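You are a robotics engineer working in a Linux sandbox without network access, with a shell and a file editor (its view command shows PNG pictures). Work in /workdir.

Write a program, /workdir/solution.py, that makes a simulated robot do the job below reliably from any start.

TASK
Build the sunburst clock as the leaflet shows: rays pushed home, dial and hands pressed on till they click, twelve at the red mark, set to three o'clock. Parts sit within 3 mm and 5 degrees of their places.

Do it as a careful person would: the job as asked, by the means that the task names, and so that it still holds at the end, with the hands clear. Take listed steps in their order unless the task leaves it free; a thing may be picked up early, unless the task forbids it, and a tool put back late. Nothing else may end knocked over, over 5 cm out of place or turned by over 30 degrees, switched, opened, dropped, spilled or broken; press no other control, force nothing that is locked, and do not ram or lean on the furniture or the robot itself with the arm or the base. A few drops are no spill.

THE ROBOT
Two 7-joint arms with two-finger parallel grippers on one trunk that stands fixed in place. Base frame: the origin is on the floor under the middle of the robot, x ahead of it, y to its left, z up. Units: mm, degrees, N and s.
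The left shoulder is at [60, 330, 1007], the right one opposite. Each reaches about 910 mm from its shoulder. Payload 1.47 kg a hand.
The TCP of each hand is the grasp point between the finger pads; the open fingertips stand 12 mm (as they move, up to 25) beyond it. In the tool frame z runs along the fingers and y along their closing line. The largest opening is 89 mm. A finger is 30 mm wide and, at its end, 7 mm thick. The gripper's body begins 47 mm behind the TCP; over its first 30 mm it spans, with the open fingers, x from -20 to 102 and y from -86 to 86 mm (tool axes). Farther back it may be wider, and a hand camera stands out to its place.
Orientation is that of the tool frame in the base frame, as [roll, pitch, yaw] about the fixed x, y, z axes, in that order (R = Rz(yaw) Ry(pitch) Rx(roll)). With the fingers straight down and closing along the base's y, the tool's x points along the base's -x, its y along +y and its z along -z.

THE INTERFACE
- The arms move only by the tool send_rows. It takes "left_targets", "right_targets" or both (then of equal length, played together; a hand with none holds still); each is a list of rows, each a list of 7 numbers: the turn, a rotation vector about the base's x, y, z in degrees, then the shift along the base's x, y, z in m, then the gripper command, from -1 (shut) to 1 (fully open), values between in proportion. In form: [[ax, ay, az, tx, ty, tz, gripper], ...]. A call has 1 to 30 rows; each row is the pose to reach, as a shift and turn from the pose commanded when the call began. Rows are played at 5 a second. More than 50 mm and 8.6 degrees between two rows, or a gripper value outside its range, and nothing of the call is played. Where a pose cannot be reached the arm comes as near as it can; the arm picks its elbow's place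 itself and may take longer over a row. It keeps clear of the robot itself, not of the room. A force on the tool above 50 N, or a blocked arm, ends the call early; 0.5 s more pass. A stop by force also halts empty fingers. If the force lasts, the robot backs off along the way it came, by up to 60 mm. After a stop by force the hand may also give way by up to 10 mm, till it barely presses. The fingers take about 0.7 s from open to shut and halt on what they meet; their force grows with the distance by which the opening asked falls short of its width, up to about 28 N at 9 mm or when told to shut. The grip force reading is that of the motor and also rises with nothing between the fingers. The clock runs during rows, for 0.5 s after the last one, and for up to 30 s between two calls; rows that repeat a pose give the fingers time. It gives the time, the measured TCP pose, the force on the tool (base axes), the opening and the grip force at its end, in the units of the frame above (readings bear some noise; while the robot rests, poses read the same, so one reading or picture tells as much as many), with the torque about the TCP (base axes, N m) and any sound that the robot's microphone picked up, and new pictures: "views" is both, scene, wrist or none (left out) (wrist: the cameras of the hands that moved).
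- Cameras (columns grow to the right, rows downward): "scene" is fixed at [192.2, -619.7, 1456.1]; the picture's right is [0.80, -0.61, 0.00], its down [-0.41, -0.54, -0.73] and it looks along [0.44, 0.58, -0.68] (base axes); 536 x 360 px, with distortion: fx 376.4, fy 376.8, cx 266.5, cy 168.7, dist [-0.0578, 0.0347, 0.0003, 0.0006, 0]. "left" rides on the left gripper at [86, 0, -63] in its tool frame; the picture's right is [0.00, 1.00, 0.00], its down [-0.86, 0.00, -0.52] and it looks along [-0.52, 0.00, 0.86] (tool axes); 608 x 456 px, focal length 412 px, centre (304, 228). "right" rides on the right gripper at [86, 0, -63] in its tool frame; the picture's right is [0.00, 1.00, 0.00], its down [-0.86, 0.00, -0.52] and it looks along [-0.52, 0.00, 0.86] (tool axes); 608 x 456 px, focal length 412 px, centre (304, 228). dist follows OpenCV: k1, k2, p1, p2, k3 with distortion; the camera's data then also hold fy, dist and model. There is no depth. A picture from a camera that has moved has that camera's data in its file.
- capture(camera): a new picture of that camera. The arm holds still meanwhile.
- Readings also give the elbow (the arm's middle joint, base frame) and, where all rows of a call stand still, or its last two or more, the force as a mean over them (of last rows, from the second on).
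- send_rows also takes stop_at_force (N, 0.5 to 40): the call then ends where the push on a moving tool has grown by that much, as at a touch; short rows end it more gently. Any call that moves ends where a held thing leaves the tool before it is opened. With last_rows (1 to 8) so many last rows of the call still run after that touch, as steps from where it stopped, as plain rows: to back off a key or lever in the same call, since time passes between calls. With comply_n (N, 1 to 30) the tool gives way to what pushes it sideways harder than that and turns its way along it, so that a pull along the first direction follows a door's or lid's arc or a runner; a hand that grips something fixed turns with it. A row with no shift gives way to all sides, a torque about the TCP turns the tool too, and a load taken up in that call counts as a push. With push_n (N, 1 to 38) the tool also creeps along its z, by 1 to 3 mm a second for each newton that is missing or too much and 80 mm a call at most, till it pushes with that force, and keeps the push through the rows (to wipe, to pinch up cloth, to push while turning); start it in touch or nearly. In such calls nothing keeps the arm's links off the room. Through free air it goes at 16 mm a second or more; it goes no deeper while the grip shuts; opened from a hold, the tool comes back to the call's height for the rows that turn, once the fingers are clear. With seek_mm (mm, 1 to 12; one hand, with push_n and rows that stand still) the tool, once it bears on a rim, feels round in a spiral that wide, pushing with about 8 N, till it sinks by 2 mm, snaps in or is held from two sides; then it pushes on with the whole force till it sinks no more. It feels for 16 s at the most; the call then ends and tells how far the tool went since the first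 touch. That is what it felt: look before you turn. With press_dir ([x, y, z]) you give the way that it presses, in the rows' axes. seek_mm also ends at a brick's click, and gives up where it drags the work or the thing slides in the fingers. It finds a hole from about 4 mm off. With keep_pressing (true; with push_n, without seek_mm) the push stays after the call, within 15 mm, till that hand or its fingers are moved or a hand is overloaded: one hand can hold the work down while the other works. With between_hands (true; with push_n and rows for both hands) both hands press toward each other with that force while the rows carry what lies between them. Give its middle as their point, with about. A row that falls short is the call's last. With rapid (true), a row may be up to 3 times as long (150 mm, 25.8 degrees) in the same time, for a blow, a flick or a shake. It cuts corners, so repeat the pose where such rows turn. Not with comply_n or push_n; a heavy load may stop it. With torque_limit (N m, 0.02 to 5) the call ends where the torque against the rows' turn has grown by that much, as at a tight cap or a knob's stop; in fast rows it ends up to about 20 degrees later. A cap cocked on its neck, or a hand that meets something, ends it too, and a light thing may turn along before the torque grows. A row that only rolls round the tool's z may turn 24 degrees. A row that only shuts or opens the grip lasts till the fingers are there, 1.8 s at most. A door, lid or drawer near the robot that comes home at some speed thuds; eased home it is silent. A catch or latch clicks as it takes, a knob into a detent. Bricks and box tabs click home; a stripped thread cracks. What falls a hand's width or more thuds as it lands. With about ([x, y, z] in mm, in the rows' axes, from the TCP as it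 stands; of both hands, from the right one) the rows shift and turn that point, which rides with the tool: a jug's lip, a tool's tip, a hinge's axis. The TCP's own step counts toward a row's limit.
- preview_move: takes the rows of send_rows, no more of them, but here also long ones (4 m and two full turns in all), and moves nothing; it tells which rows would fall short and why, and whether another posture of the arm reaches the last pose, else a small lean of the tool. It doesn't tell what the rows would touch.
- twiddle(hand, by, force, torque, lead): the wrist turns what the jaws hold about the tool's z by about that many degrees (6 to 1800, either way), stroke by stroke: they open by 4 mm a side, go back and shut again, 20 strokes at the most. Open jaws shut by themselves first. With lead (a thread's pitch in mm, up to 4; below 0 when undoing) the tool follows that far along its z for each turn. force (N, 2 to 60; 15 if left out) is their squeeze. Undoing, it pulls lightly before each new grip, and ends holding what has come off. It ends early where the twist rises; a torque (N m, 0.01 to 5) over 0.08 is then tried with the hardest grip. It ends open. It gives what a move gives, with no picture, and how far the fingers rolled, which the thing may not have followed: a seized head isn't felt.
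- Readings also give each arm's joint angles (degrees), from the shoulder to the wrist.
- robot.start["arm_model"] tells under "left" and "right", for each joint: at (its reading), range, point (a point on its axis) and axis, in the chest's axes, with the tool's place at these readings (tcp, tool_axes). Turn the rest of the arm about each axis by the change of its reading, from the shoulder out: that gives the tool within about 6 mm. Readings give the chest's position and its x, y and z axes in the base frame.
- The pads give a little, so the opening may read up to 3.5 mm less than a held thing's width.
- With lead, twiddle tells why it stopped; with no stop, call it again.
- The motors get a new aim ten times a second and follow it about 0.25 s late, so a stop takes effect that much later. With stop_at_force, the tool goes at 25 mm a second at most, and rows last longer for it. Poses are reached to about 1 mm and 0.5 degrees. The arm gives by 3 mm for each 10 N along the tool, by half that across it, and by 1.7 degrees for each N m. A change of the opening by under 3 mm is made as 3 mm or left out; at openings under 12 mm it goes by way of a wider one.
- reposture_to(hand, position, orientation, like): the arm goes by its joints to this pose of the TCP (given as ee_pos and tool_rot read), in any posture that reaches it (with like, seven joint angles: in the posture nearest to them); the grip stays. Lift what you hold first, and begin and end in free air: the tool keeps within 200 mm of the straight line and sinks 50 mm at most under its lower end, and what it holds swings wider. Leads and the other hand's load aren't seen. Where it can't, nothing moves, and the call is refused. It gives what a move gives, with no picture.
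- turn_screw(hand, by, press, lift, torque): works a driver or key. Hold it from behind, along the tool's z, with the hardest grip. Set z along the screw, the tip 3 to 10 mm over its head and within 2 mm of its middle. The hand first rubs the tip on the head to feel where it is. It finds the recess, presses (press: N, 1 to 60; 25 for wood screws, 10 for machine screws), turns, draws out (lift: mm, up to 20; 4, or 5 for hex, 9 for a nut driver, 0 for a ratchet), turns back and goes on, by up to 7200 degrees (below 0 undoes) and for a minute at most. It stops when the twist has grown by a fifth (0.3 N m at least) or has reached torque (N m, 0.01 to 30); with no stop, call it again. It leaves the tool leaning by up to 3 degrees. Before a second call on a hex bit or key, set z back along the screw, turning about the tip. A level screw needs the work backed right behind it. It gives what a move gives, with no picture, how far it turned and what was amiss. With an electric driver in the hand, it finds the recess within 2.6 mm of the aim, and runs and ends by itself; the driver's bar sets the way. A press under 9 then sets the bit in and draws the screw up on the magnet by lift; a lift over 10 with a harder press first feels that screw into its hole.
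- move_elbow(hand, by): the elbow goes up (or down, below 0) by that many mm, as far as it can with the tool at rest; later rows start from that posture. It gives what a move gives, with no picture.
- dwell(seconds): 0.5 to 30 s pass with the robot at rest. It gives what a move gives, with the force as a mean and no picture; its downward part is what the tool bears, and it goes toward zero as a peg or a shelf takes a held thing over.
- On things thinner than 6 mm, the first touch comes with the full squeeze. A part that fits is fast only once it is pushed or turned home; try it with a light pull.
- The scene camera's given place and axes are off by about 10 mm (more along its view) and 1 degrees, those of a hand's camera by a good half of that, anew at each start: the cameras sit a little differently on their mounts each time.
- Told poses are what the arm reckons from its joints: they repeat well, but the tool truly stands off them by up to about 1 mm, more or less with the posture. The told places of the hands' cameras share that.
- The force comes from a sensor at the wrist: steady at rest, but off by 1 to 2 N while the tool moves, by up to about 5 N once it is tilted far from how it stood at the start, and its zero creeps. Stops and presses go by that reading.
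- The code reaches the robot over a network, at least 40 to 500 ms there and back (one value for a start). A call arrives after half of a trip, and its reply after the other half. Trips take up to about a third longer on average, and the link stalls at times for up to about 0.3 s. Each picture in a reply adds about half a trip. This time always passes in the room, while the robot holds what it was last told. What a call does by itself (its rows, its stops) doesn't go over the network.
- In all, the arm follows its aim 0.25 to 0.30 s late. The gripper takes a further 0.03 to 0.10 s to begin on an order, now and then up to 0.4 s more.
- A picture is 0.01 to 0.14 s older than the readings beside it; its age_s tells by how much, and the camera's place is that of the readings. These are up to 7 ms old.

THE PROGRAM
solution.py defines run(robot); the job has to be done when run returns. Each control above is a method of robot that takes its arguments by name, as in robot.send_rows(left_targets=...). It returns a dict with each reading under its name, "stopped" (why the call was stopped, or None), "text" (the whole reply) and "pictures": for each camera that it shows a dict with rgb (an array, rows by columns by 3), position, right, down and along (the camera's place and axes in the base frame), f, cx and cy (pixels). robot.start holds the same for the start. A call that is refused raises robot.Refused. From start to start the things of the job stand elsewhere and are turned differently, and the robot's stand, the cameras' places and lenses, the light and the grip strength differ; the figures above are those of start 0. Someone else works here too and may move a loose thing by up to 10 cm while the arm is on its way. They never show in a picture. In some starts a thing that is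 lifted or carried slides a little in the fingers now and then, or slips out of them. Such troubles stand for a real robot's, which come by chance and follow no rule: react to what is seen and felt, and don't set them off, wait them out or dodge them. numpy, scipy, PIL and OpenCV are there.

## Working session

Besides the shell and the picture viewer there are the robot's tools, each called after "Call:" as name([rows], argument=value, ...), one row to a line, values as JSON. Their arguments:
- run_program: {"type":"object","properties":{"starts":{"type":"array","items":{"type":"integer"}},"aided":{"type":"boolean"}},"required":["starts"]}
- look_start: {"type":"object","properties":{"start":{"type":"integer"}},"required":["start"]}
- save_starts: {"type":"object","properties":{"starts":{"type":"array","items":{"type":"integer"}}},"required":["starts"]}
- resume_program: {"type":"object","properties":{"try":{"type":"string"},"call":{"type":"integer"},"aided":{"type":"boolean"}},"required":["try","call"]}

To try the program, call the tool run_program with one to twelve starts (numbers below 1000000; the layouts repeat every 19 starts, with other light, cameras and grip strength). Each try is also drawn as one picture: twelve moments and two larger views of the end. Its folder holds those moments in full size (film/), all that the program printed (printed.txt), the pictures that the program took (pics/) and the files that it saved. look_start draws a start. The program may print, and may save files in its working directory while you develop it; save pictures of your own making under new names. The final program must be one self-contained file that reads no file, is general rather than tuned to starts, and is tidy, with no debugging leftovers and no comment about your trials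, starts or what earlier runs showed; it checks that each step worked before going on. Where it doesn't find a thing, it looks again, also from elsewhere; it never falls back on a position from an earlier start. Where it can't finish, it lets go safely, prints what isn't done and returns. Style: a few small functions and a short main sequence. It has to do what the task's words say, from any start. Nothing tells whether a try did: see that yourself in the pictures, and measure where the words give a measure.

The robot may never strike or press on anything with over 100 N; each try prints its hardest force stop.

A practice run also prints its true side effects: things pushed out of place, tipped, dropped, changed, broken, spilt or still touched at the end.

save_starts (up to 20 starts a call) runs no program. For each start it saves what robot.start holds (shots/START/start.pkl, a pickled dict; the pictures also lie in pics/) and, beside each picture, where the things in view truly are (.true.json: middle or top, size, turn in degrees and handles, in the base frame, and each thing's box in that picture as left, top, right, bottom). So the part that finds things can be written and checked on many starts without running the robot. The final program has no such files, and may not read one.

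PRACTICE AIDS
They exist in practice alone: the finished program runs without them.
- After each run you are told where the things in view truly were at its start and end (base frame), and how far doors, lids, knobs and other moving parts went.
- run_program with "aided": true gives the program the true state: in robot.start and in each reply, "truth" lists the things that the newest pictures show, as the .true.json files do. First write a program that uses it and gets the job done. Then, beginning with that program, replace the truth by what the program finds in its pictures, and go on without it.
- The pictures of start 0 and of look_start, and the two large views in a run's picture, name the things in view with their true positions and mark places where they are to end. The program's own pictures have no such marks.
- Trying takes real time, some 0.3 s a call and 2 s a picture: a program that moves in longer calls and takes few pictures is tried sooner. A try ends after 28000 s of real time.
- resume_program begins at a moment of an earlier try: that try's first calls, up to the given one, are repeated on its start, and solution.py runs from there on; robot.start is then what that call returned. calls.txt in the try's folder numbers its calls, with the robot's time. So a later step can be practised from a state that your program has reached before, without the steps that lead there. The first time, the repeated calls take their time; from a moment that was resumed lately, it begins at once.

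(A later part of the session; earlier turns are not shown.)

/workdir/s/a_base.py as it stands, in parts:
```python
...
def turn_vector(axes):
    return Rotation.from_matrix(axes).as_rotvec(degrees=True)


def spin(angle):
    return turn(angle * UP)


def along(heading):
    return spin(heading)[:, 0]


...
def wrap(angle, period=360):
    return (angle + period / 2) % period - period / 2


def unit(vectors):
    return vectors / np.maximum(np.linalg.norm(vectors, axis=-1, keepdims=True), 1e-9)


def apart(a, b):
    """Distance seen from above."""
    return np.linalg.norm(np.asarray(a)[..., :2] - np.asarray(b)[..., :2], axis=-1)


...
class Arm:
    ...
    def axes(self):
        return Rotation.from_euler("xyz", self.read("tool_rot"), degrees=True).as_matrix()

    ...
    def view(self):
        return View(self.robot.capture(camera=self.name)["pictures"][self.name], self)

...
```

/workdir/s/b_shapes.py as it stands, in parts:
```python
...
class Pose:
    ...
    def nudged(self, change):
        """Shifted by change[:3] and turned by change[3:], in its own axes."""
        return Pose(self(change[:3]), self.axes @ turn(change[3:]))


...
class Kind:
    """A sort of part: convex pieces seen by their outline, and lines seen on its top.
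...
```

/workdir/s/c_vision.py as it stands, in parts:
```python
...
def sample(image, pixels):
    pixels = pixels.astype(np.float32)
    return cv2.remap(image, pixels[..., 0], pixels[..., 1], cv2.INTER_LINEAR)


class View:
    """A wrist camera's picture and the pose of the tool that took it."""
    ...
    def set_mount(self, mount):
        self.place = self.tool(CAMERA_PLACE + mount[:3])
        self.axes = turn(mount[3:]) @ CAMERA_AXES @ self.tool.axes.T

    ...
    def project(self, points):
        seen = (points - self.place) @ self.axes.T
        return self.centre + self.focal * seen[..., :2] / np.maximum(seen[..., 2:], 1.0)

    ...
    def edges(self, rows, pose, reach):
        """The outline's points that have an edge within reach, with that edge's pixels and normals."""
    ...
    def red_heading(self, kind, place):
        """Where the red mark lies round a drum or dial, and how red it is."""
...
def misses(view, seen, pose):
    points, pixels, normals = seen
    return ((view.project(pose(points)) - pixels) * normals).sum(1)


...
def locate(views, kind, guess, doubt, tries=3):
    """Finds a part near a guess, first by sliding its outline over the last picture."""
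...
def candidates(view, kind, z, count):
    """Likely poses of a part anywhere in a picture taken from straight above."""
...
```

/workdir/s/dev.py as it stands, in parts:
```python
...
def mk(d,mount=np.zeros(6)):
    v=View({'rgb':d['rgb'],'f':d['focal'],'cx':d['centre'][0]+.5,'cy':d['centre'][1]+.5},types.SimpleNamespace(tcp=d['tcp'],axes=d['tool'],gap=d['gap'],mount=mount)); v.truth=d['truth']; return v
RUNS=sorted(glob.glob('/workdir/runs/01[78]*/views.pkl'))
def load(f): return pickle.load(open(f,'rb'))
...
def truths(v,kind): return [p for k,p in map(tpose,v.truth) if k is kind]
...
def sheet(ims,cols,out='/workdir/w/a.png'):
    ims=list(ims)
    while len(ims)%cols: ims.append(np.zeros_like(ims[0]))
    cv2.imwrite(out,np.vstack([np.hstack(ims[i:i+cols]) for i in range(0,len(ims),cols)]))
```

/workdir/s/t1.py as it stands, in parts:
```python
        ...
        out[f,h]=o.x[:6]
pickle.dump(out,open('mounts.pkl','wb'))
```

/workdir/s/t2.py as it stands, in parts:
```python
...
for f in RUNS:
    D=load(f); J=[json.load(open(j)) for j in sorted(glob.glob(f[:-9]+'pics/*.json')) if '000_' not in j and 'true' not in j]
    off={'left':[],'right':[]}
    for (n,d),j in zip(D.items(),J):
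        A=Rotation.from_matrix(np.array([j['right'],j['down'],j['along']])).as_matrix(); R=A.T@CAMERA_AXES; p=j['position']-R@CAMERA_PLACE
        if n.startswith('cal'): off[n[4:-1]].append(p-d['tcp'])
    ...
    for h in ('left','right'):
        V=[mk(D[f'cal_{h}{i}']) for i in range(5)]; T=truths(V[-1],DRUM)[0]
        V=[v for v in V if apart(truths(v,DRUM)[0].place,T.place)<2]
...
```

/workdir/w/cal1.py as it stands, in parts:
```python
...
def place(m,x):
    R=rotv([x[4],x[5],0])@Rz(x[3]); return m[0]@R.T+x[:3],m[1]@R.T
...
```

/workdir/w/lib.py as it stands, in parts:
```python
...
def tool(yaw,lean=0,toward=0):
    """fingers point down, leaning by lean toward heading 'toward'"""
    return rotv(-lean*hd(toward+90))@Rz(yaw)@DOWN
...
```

View /workdir/w/a.png

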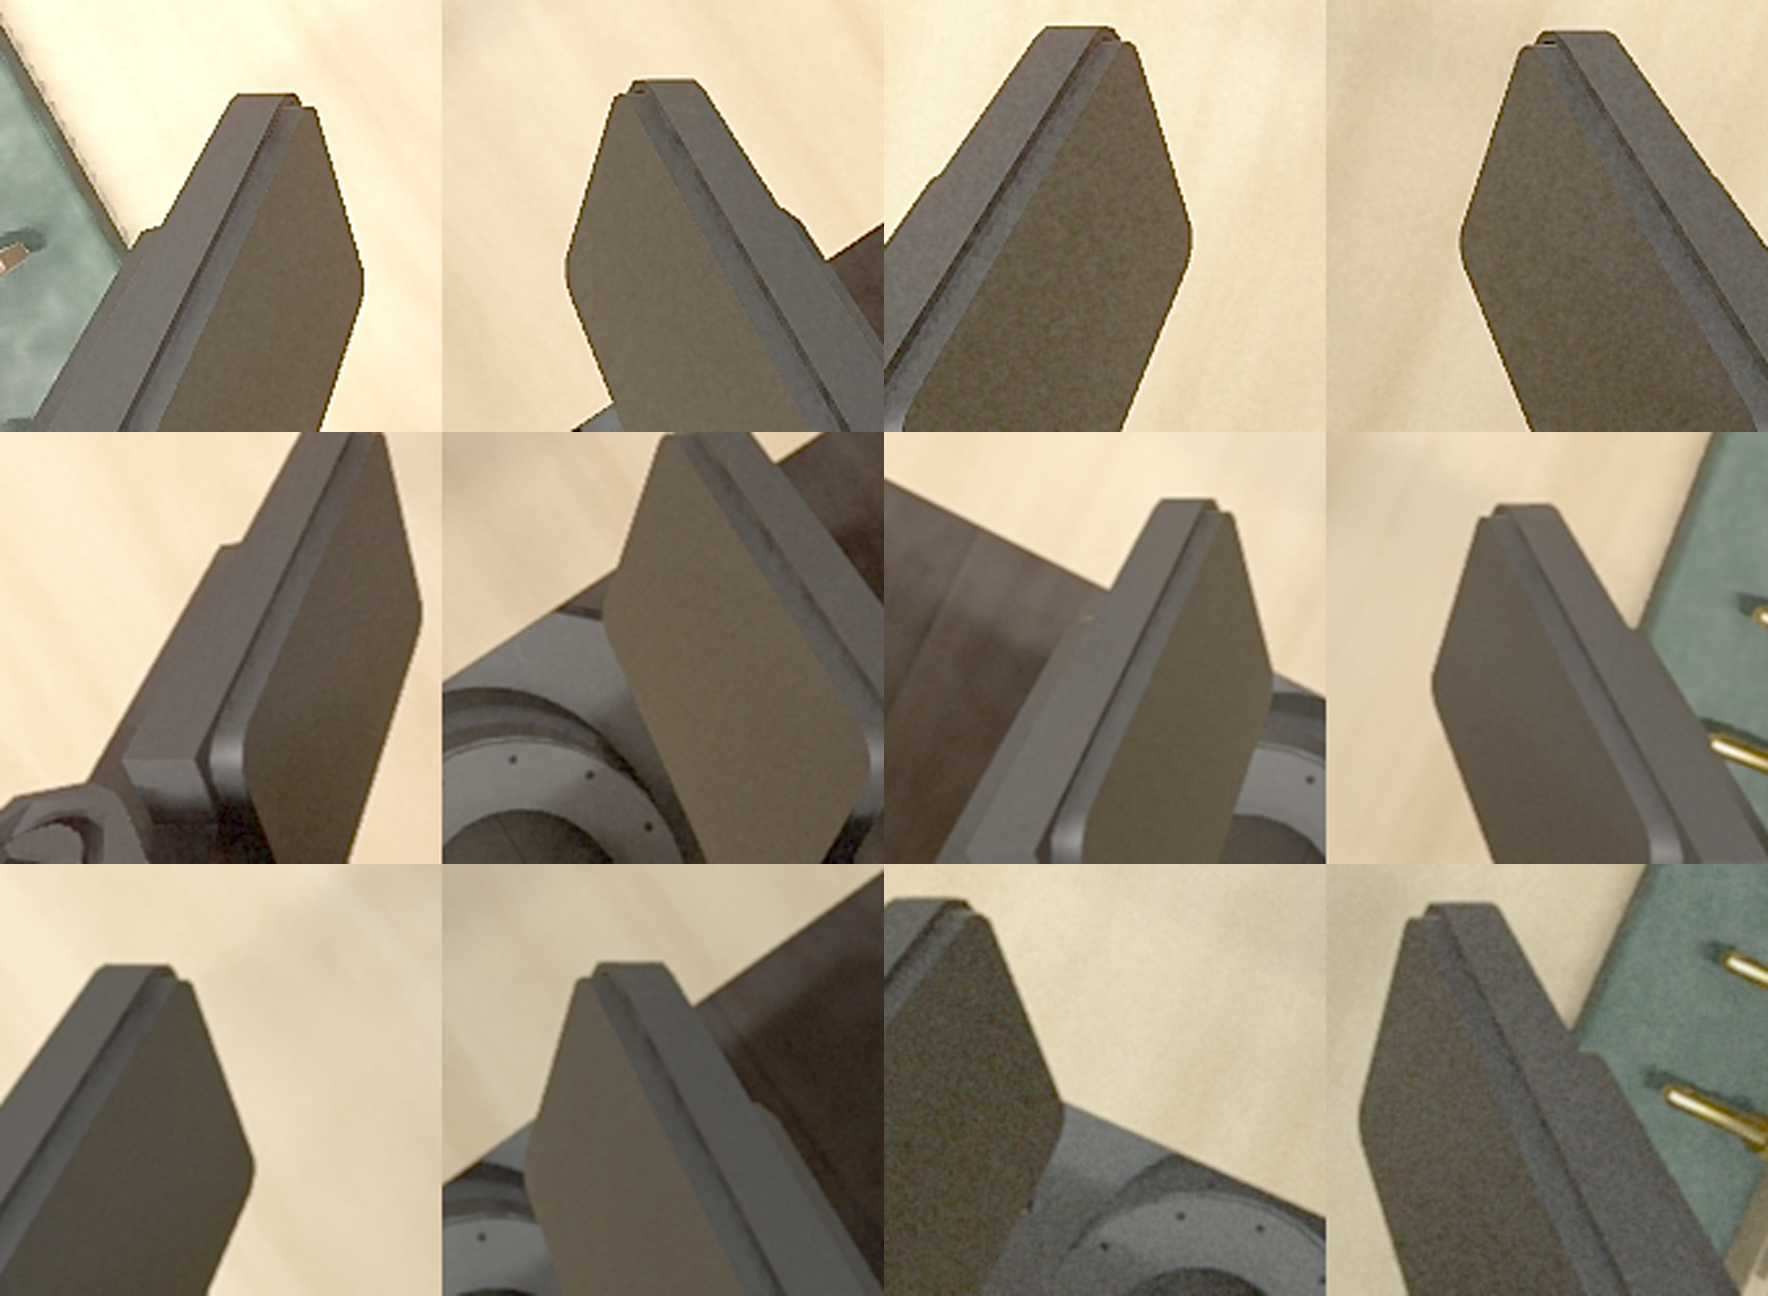

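```bash
cd /workdir/s; cat > t3.py <<'E'
from dev import *
import json,copy
np.set_printoptions(precision=2)
def fing(g):
    y0,z0,xb,xc,zc,xd,yd=g; rows=[]
    for s in (1,-1):
        for a,b,n in (((-11,y0,z0),(11,y0,z0),10),((xb,y0,z0-20),(xb,y0,z0-4),10),((xc,y0+3,zc),(xc,y0+6.5,zc),4),((xd,yd,z0-14),(xd,yd,z0-2),10)):
            a,b=np.array(a)*[1,s,1],np.array(b)*[1,s,1]
            rows+=[(*(a+(b-a)*t),*unit(b-a),0) for t in np.linspace(.1,.9,n)]
    return np.array(rows)
G0=np.array([44.4,12,-14,14,12,15,51.4])
cams=[]; MK=DRUM.lines[:-48]
for f in RUNS:
    D=load(f); J=[json.load(open(j)) for j in sorted(glob.glob(f[:-9]+'pics/*.json')) if '000_' not in j and 'true' not in j]
    for (n,d),j in zip(D.items(),J):
        A=Rotation.from_matrix(np.array([j['right'],j['down'],j['along']])).as_matrix(); R=A.T@CAMERA_AXES; p=j['position']-R@CAMERA_PLACE
        d['tool'],d['tcp']=R,p
    for h in ('left','right'):
        V=[mk(D[f'cal_{h}{i}']) for i in range(5)]; T=truths(V[-1],DRUM)[0]
        V=[v for v in V if apart(truths(v,DRUM)[0].place,T.place)<2]
        P=[locate([v],DRUM,T,[8,8,12,1,1,3]) for v in V]; seen=[v.edges(MK,p,2) for v,p in zip(V,P)]
        d=dict(D[f'cal_{h}1']); d['rgb']=np.max([D[f'cal_{h}{i}']['rgb'] for i in range(5)],0)
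        View.mask_fingers,old=(lambda s,g:np.ones(s.rgb.shape[:2],np.float32)),View.mask_fingers
        c=mk(d); View.mask_fingers=old
        K=Kind('f',0,0,lines=[fing(G0)],red=1)
        p=max((locate([c],K,c.tool.nudged(np.r_[0,0,z,0,0,0]),[9,9,4,1,1,1],1) for z in range(-16,17,4)),key=lambda p:p.score)
        cams.append(dict(V=V,seen=seen,T=T,c=c,p=p,name=f[-12:-10]+h[0]))
def res(y,split=False):
    g=y[:7]; out=[]; rows=fing(g)
    for i,C in enumerate(cams):
        x=y[7+10*i:17+10*i]; p=C['T'].nudged(np.r_[x[6:9],0,0,x[9]])
        for v in C['V']+[C['c']]: v.set_mount(x[:6])
        a=np.concatenate([misses(v,s,p) for v,s in zip(C['V'],C['seen'])])
        b=misses(C['c'],(rows[C['idx'],:3],*C['fs'][1:]),C['c'].tool)
        out.append((a,b))
    return out if split else np.concatenate([np.r_[a*.3,b] for a,b in out])
y=np.r_[G0,np.zeros(10*len(cams))]
for it,reach in enumerate((4,3,2)):
    rows=fing(y[:7])
    for C in cams:
        C['fs']=C['c'].edges(rows,C['p'] if it==0 else C['c'].tool,reach); C['idx']=[np.argmin(np.linalg.norm(rows[:,:3]-q,axis=1)) for q in C['fs'][0]]
    for k in range(4):
        r=res(y); Jm=np.zeros((len(r),len(y))); n=np.r_[0,np.cumsum([len(a)+len(b) for a,b in res(y,True)])]
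        for j in range(17):
            d=np.zeros(len(y))
            if j<7: d[j]=.01; Jm[:,j]=(res(y+d)-r)*100
            else:
                d[j::10]=.01; dr=(res(y+d)-r)*100
                for i in range(len(cams)): Jm[n[i]:n[i+1],j+10*i]=dr[n[i]:n[i+1]]
        w=1/(1+(r/.3)**2); S=np.r_[np.full(7,.01),np.zeros(len(y)-7)]
        y-=np.linalg.solve(Jm.T@(Jm*w[:,None])+np.diag(S),Jm.T@(w*r)+S*(y-np.r_[G0,y[7:]]))
    o=res(y,True); print(y[:7])
M={}
for i,(C,(a,b)) in enumerate(zip(cams,o)):
    print(C['name'],round(C['p'].score,2),y[7+10*i:17+10*i],round(np.median(abs(a)),2),round(np.median(abs(b)),2),len(b)); M[C['name']]=y[7+10*i:13+10*i]
print(y[7:].reshape(-1,10).mean(0),y[7:].reshape(-1,10).std(0))
pickle.dump(M,open('mounts.pkl','wb'))
E
python3 t3.py
```

```text
[ 44.58  10.63 -14.57  15.06  10.45  15.84  51.53]
[ 44.58  10.63 -14.56  15.16  10.36  15.96  51.44]
[ 44.58  10.61 -14.55  15.17  10.34  15.98  51.42]
46l 0.99 [ 5.52  1.43 -7.45  0.42 -0.68 -0.34 -0.62  0.08  2.08  0.6 ] 0.26 0.1 68
46r 0.99 [ 5.12  6.41 -7.22  0.63 -0.29 -0.37  0.15 -1.19  1.2   0.41] 0.23 0.11 68
38l 0.99 [-2.03  4.46  2.97 -0.37 -0.28 -0.07 -0.98 -0.71  0.83  0.22] 0.3 0.07 60
38r 0.93 [-8.37 10.89  3.    0.06 -0.08  0.27  1.59  0.54  0.75  0.22] 0.23 0.06 61
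39l 0.99 [ 4.58  1.73 -1.11 -0.48  0.04  0.52 -0.99  2.42  0.1   0.42] 0.44 0.21 59
39r 0.99 [-3.84 -3.06  6.58 -0.27 -0.23  0.46 -2.01 -0.44  1.86  0.16] 0.22 0.09 56
41l 0.99 [-2.44 -3.21 -0.06  0.4  -0.14 -0.13  0.99 -0.79 -0.2  -0.11] 0.27 0.09 66
41r 0.99 [ 1.89  3.92  3.63 -0.3  -0.02  0.53 -2.07  2.26  2.4   0.08] 0.19 0.14 55
42l 0.99 [ 2.84 -2.6  -0.21 -0.36  0.35  0.34 -1.   -0.21  0.2  -0.03] 0.25 0.08 60
42r 0.98 [ 0.59 -1.4  -7.84 -0.44  0.76 -0.74 -0.16 -2.82  0.71  0.05] 0.26 0.1 68
47l 0.98 [ 3.93 -2.43 -4.13 -0.1  -0.12 -0.79 -0.38  0.25  0.41  0.2 ] 0.15 0.14 65
47r 0.99 [-7.   -0.11  0.27  0.01  0.1   0.2   2.03 -1.5   1.28 -0.14] 0.38 0.12 68
48l 0.99 [-0.66 -8.57 -9.4   1.38  0.03  0.15 -0.05  1.11 -2.19  0.04] 0.51 0.12 68
48r 0.99 [  7.36  -2.78 -10.15  -0.08   0.32   0.25   1.1   -1.05   0.65  -0.05] 0.19 0.1 68
49l 0.98 [-0.48  3.72  1.66  0.06  0.16  0.39 -0.12  0.58  0.03  0.24] 0.41 0.09 61
49r 0.99 [-2.85  2.8  10.35 -0.51 -0.1   0.43  0.96 -1.33  1.48  0.41] 0.26 0.05 49
50l 0.99 [-2.79  0.65  3.95  0.52  0.1  -0.07 -0.08 -1.35 -0.14 -0.2 ] 0.25 0.08 62
50r 0.99 [ 3.75 -0.86 -2.7   0.15 -0.18 -0.34 -0.52  1.44  1.44 -0.11] 0.24 0.08 64
52l 0.99 [ 4.68  2.9   1.24  0.22 -0.13 -0.39  0.58 -1.69  0.82 -0.11] 0.27 0.06 58
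52r 0.99 [ 5.21 -4.48 -1.9   0.25 -0.56 -0.42  1.83  1.23  0.97 -0.04] 0.25 0.09 63
54l 0.99 [-0.7   5.17  0.4  -0.03  0.58  0.62  0.23  1.26 -0.13 -0.25] 0.27 0.08 63
54r 0.99 [-5.66  1.05 -1.17  0.41 -0.16  0.26 -0.51 -1.23  1.17 -0.17] 0.35 0.09 68
[ 0.39  0.71 -0.88  0.07 -0.02  0.03 -0.   -0.14  0.72  0.08] [4.33 4.18 5.12 0.44 0.32 0.41 1.08 1.34 0.95 0.23]
```

```bash
cd /workdir/s; cat >> c_vision.py <<'E'


LYING = (4, 4, 4, 2, 8, 3)
DOUBT = {DRUM: (4, 4, 4, 0.3, 0.3, 3), DIAL: (5, 5, 6, 8, 6, 3), HOUR: (3, 3, 2, 2, 2, 4), MINUTE: (3, 3, 2, 2, 2, 4)}


def detect(view, kind, table, count):
    """The parts of a kind that a picture from straight above shows, best first."""
    found = []
    for guess in candidates(view, kind, table + kind.height, count):
        if kind.red:
            heading, redness = view.red_heading(kind, guess.place)
            guess = Pose(guess.place, spin(heading))
        pose = locate([view], kind, guess, DOUBT.get(kind, LYING), 1)
        pose.red = redness if kind.red else 0
        found.append(pose)
    return sorted(found, key=lambda pose: -pose.score)
E
cat > t4.py <<'E'
from dev import *
M=load('mounts.pkl'); kinds=eval(sys.argv[1]); np.set_printoptions(precision=2)
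for kind in kinds:
  TP=[];FP=[];E=[]; t0=time.time()
  for f in RUNS:
    D=load(f); best={}
    for n in ('s_left','s_right','s_right2','s_mid'):
        v=mk(D[n],M[f[-12:-10]+('l' if 'left' in n else 'r')]); T=truths(v,kind)
        for t in T: best.setdefault(tuple(t.place.round(-0)),(0,None))
        for p in detect(v,kind,730,10 if kind in(WALNUT,ROD) else 3):
            m=[t for t in T if apart(t.place,p.place)<8 and abs(wrap(t.heading-p.heading))<10]
            if m:
                k=tuple(m[0].place.round())
                if p.score>best[k][0]: best[k]=(p.score,np.r_[p.place-m[0].place,turn_vector(m[0].axes.T@p.axes)],p.red)
            elif not any(apart(t.place,p.place)<60 and kind.red is None and abs((p.place-t.place)@t.axes[:,1])<8 and p.score<best[tuple(t.place.round())][0] for t in T): FP.append((round(p.score,2),f[-12:-10],n,p.place.round(),round(p.heading),round(p.red,2)))
    for k,b in best.items():
        TP.append((round(b[0],2),f[-12:-10],np.array(k)))
        if b[1] is not None: E.append(b[1])
  print(kind.name,len(TP),'time',round((time.time()-t0)/44,2)); print(' worst',sorted(TP,key=lambda a:a[0])[:6]); print(' FP',sorted(FP,key=lambda a:-a[0])[:5]); print(' err',np.mean(E,0),np.std(E,0),abs(np.array(E)).max(0))
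E
python3 t4.py "[DRUM,WALNUT,HOUR]" > o1.txt & python3 t4.py "[DIAL,ROD,MINUTE]" > o2.txt; wait; cat o1.txt o2.txt | sed 's/np.float64//g; s/array//g'
```

```text
drum 11 time 0.34
 worst [((0.95), '41', ([708., -60., 754.])), ((0.96), '47', ([ 726., -106.,  754.])), ((0.96), '48', ([624., -48., 754.])), ((0.96), '54', ([ 728., -132.,  754.])), ((0.97), '46', ([617.,   5., 754.])), ((0.97), '39', ([659., -94., 754.]))]
 FP [((0.6), '48', 's_left', ([620., -49., 754.]), -144, np.float32(0.09)), ((0.51), '41', 's_left', ([708., -61., 754.]), -157, np.float32(0.1)), ((0.5), '54', 's_right', ([ 829., -442.,  754.]), 68, np.float32(0.01)), ((0.46), '52', 's_right', ([ 808., -401.,  754.]), 137, np.float32(0.0)), ((0.45), '50', 's_right', ([ 835., -392.,  754.]), 28, np.float32(0.01))]
 err [ 0.39 -0.05 -1.43 -0.    0.    0.07] [1.16 0.68 0.63 0.01 0.01 0.25] [2.26 1.24 2.87 0.01 0.02 0.57]
walnut ray 66 time 1.29
 worst [((0.74), '41', ([843., 210., 752.])), ((0.76), '46', ([570., 328., 752.])), ((0.76), '38', ([557., 299., 752.])), ((0.76), '38', ([783., 260., 752.])), ((0.76), '42', ([566., 268., 752.])), ((0.76), '47', ([840., 171., 752.]))]
 FP [((0.82), '48', 's_right2', ([930., -87., 749.]), 175, 0), ((0.8), '41', 's_mid', ([755., 222., 747.]), -93, 0), ((0.76), '47', 's_mid', ([846., 177., 747.]), -95, 0), ((0.71), '38', 's_right2', ([ 498., -352.,  748.]), 94, 0), ((0.7), '52', 's_right', ([ 604., -297.,  748.]), -176, 0)]
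 err [ 0.03  1.5  -5.21 -0.04 -0.08 -0.02] [2.49 2.26 0.67 0.6  2.18 0.48] [7.53 7.4  6.43 1.09 5.22 1.45]
hour hand 11 time 0.24
 worst [((0.83), '46', ([618., 423., 738.])), ((0.85), '38', ([618., 386., 738.])), ((0.88), '42', ([622., 358., 738.])), ((0.88), '48', ([610., 409., 738.])), ((0.89), '54', ([612., 315., 738.])), ((0.9), '39', ([620., 288., 738.]))]
 FP [((0.84), '47', 's_mid', ([777., 274., 737.]), -11, 0), ((0.83), '42', 's_right', ([ 508., -413.,  738.]), -94, 0), ((0.82), '47', 's_right2', ([ 642., -377.,  738.]), -7, 0), ((0.81), '42', 's_mid', ([ 887., -282.,  737.]), 171, 0), ((0.8), '39', 's_right', ([ 894., -348.,  737.]), -180, 0)]
 err [ 0.05  0.4  -0.22  0.09  0.04 -1.23] [1.92 0.68 0.11 0.06 0.08 1.04] [5.85 2.05 0.48 0.21 0.15 3.48]
dial 11 time 0.35
 worst [((0.87), '38', ([ 830., -400.,  745.])), ((0.87), '41', ([ 885., -453.,  752.])), ((0.87), '48', ([ 845., -324.,  749.])), ((0.87), '52', ([ 808., -401.,  752.])), ((0.87), '54', ([ 829., -443.,  750.])), ((0.89), '49', ([ 864., -507.,  743.]))]
 FP [((0.93), '46', 's_mid', ([ 829., -348.,  745.]), -144, np.float32(0.02)), ((0.7), '39', 's_right2', ([ 823., -476.,  748.]), 76, np.float32(0.01)), ((0.7), '42', 's_right2', ([ 857., -467.,  744.]), 84, np.float32(0.01)), ((0.43), '42', 's_mid', ([700., -38., 748.]), -123, np.float32(0.16)), ((0.43), '48', 's_mid', ([ 848., -328.,  746.]), -135, np.float32(0.03))]
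 err [ 1.12  0.2  -1.24 -0.49 -0.99 -0.01] [1.07 1.21 1.12 5.25 5.51 0.45] [3.12 2.58 2.6  9.91 8.83 0.87]
brass rod 66 time 1.3
 worst [(0, '41', ([ 732., -536.,  737.])), (0, '48', ([ 486., -345.,  737.])), ((0.73), '52', ([ 540., -380.,  750.])), ((0.73), '52', ([ 645., -380.,  750.])), ((0.73), '54', ([ 701., -424.,  750.])), ((0.74), '48', ([ 634., -315.,  750.]))]
 FP [((0.79), '41', 's_right', ([ 733., -532.,  743.]), -2, 0), ((0.79), '41', 's_right2', ([ 734., -528.,  743.]), -4, 0), ((0.76), '48', 's_right2', ([917., -71., 744.]), 10, 0), ((0.76), '48', 's_right2', ([ 487., -344.,  744.]), -94, 0), ((0.71), '48', 's_right', ([ 491., -348.,  743.]), -95, 0)]
 err [-0.19 -0.17 -3.27  0.04  6.39 -0.37] [ 1.71  1.84  5.45  0.22 19.52  1.  ] [ 3.7   4.88  7.12  1.22 93.54  3.56]
minute hand 11 time 0.34
 worst [(0, '46', ([729., 419., 738.])), (0, '41', ([774., 310., 738.])), (0, '48', ([721., 413., 738.])), ((0.73), '42', ([732., 343., 738.])), ((0.74), '50', ([727., 346., 738.])), ((0.78), '47', ([773., 273., 738.]))]
 FP [((0.84), '46', 's_right2', ([ 708., -265.,  738.]), 173, 0), ((0.84), '46', 's_right2', ([ 707., -309.,  738.]), 174, 0), ((0.84), '48', 's_right2', ([943., -63., 738.]), -171, 0), ((0.84), '49', 's_right', ([ 652., -456.,  738.]), 5, 0), ((0.83), '46', 's_mid', ([ 908., -188.,  738.]), 156, 0)]
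 err [ 1.37  0.02 -0.17  0.08  0.05 -0.21] [1.28 0.7  0.2  0.05 0.07 0.59] [2.98 1.2  0.68 0.19 0.22 1.32]
```

```bash
cd /workdir/s; cat > t5.py <<'E'
from dev import *
M=load('mounts.pkl'); np.set_printoptions(precision=2)
S={}
def add(k,v,P):
    uv=v.project(P); ok=sample(v.clear,uv[None])[0]>.9
    if ok.mean()>.9:
        c=np.log(sample(v.rgb,uv[None])[0][ok]+8); S.setdefault(k,[]).append(np.median(np.c_[c[:,0]-c[:,1],c[:,1]-c[:,2],c[:,1]],0))
ims=[]
for f in RUNS:
    D=load(f)
    for n in ('s_left','s_right','s_right2','s_mid'):
        v=mk(D[n],M[f[-12:-10]+('l' if 'left' in n else 'r')])
        for p in truths(v,WALNUT): add('wal',v,p([(x,y,4) for x in range(-30,50,4) for y in (-3,0,3)])); add('tenon',v,p([(x,0,3) for x in range(-56,-40,2)])); add('mat',v,p([(x,22,-14) for x in range(-10,20,2)]))
        for p in truths(v,ROD): add('rod',v,p([(x,y,0) for x in (-8,-4,0,4,8,37,41,45) for y in (-4,-2,0,2,4)]))
        for p in truths(v,HOUR): add('hour',v,p([(x,y,5) for x in range(16,30,2) for y in (-1,0,1)]))
        for p in truths(v,MINUTE): add('min',v,p([(x,0,5) for x in range(16,44,2)])); add('dome',v,p([(x,y,8) for x in (-4,0,4) for y in (-4,0,4)]))
        for p in truths(v,DRUM): add('table',v,p([95*along(a)-24*UP for a in range(0,360,10)]))
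        if f in RUNS[:8:2] and n in ('s_left','s_right2'):
            c=np.log(ndimage.gaussian_filter(v.rgb,(.7,.7,0))+8); a=c[...,0]-c[...,1]; b=c[...,1]-c[...,2]
            ims.append(np.hstack([v.rgb[:,:,::-1],np.repeat((a*300+110)[...,None],3,2),np.repeat((b*200+50)[...,None],3,2)]).clip(0,255).astype(np.uint8)[:380])
for k,s in S.items(): s=np.array(s); print(k,len(s),*[np.percentile(s[:,i],[0,5,50,95,100]) for i in range(3)])
sheet(ims[:4],1)
E
python3 t5.py
```

```text
wal 107 [0.01 0.08 0.17 0.33 0.41] [-0.    0.04  0.11  0.25  0.3 ] [4.25 4.5  4.82 5.13 5.57]
tenon 112 [-0.01 -0.01  0.04  0.29  0.35] [-0.01  0.    0.48  0.85  0.88] [4.4  4.66 5.46 5.57 5.57]
mat 124 [-0.26 -0.23 -0.18 -0.11 -0.04] [0.09 0.1  0.16 0.2  0.21] [3.89 3.97 4.29 4.58 4.72]
hour 14 [-0.03 -0.01  0.02  0.04  0.06] [-0.04 -0.03  0.03  0.06  0.06] [4.33 4.34 4.78 4.99 5.12]
min 15 [-0.13 -0.07  0.01  0.04  0.05] [-0.03 -0.02  0.05  0.08  0.09] [4.2  4.25 4.56 4.78 4.93]
dome 14 [0.05 0.08 0.14 0.19 0.21] [0.35 0.41 0.53 0.62 0.64] [4.53 4.73 5.04 5.26 5.39]
rod 125 [0.14 0.16 0.26 0.37 0.4 ] [0.3  0.49 0.89 1.07 1.19] [3.79 3.92 4.27 4.85 5.27]
table 20 [0.04 0.09 0.14 0.23 0.23] [0.19 0.21 0.27 0.29 0.29] [5.02 5.1  5.24 5.48 5.53]
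```

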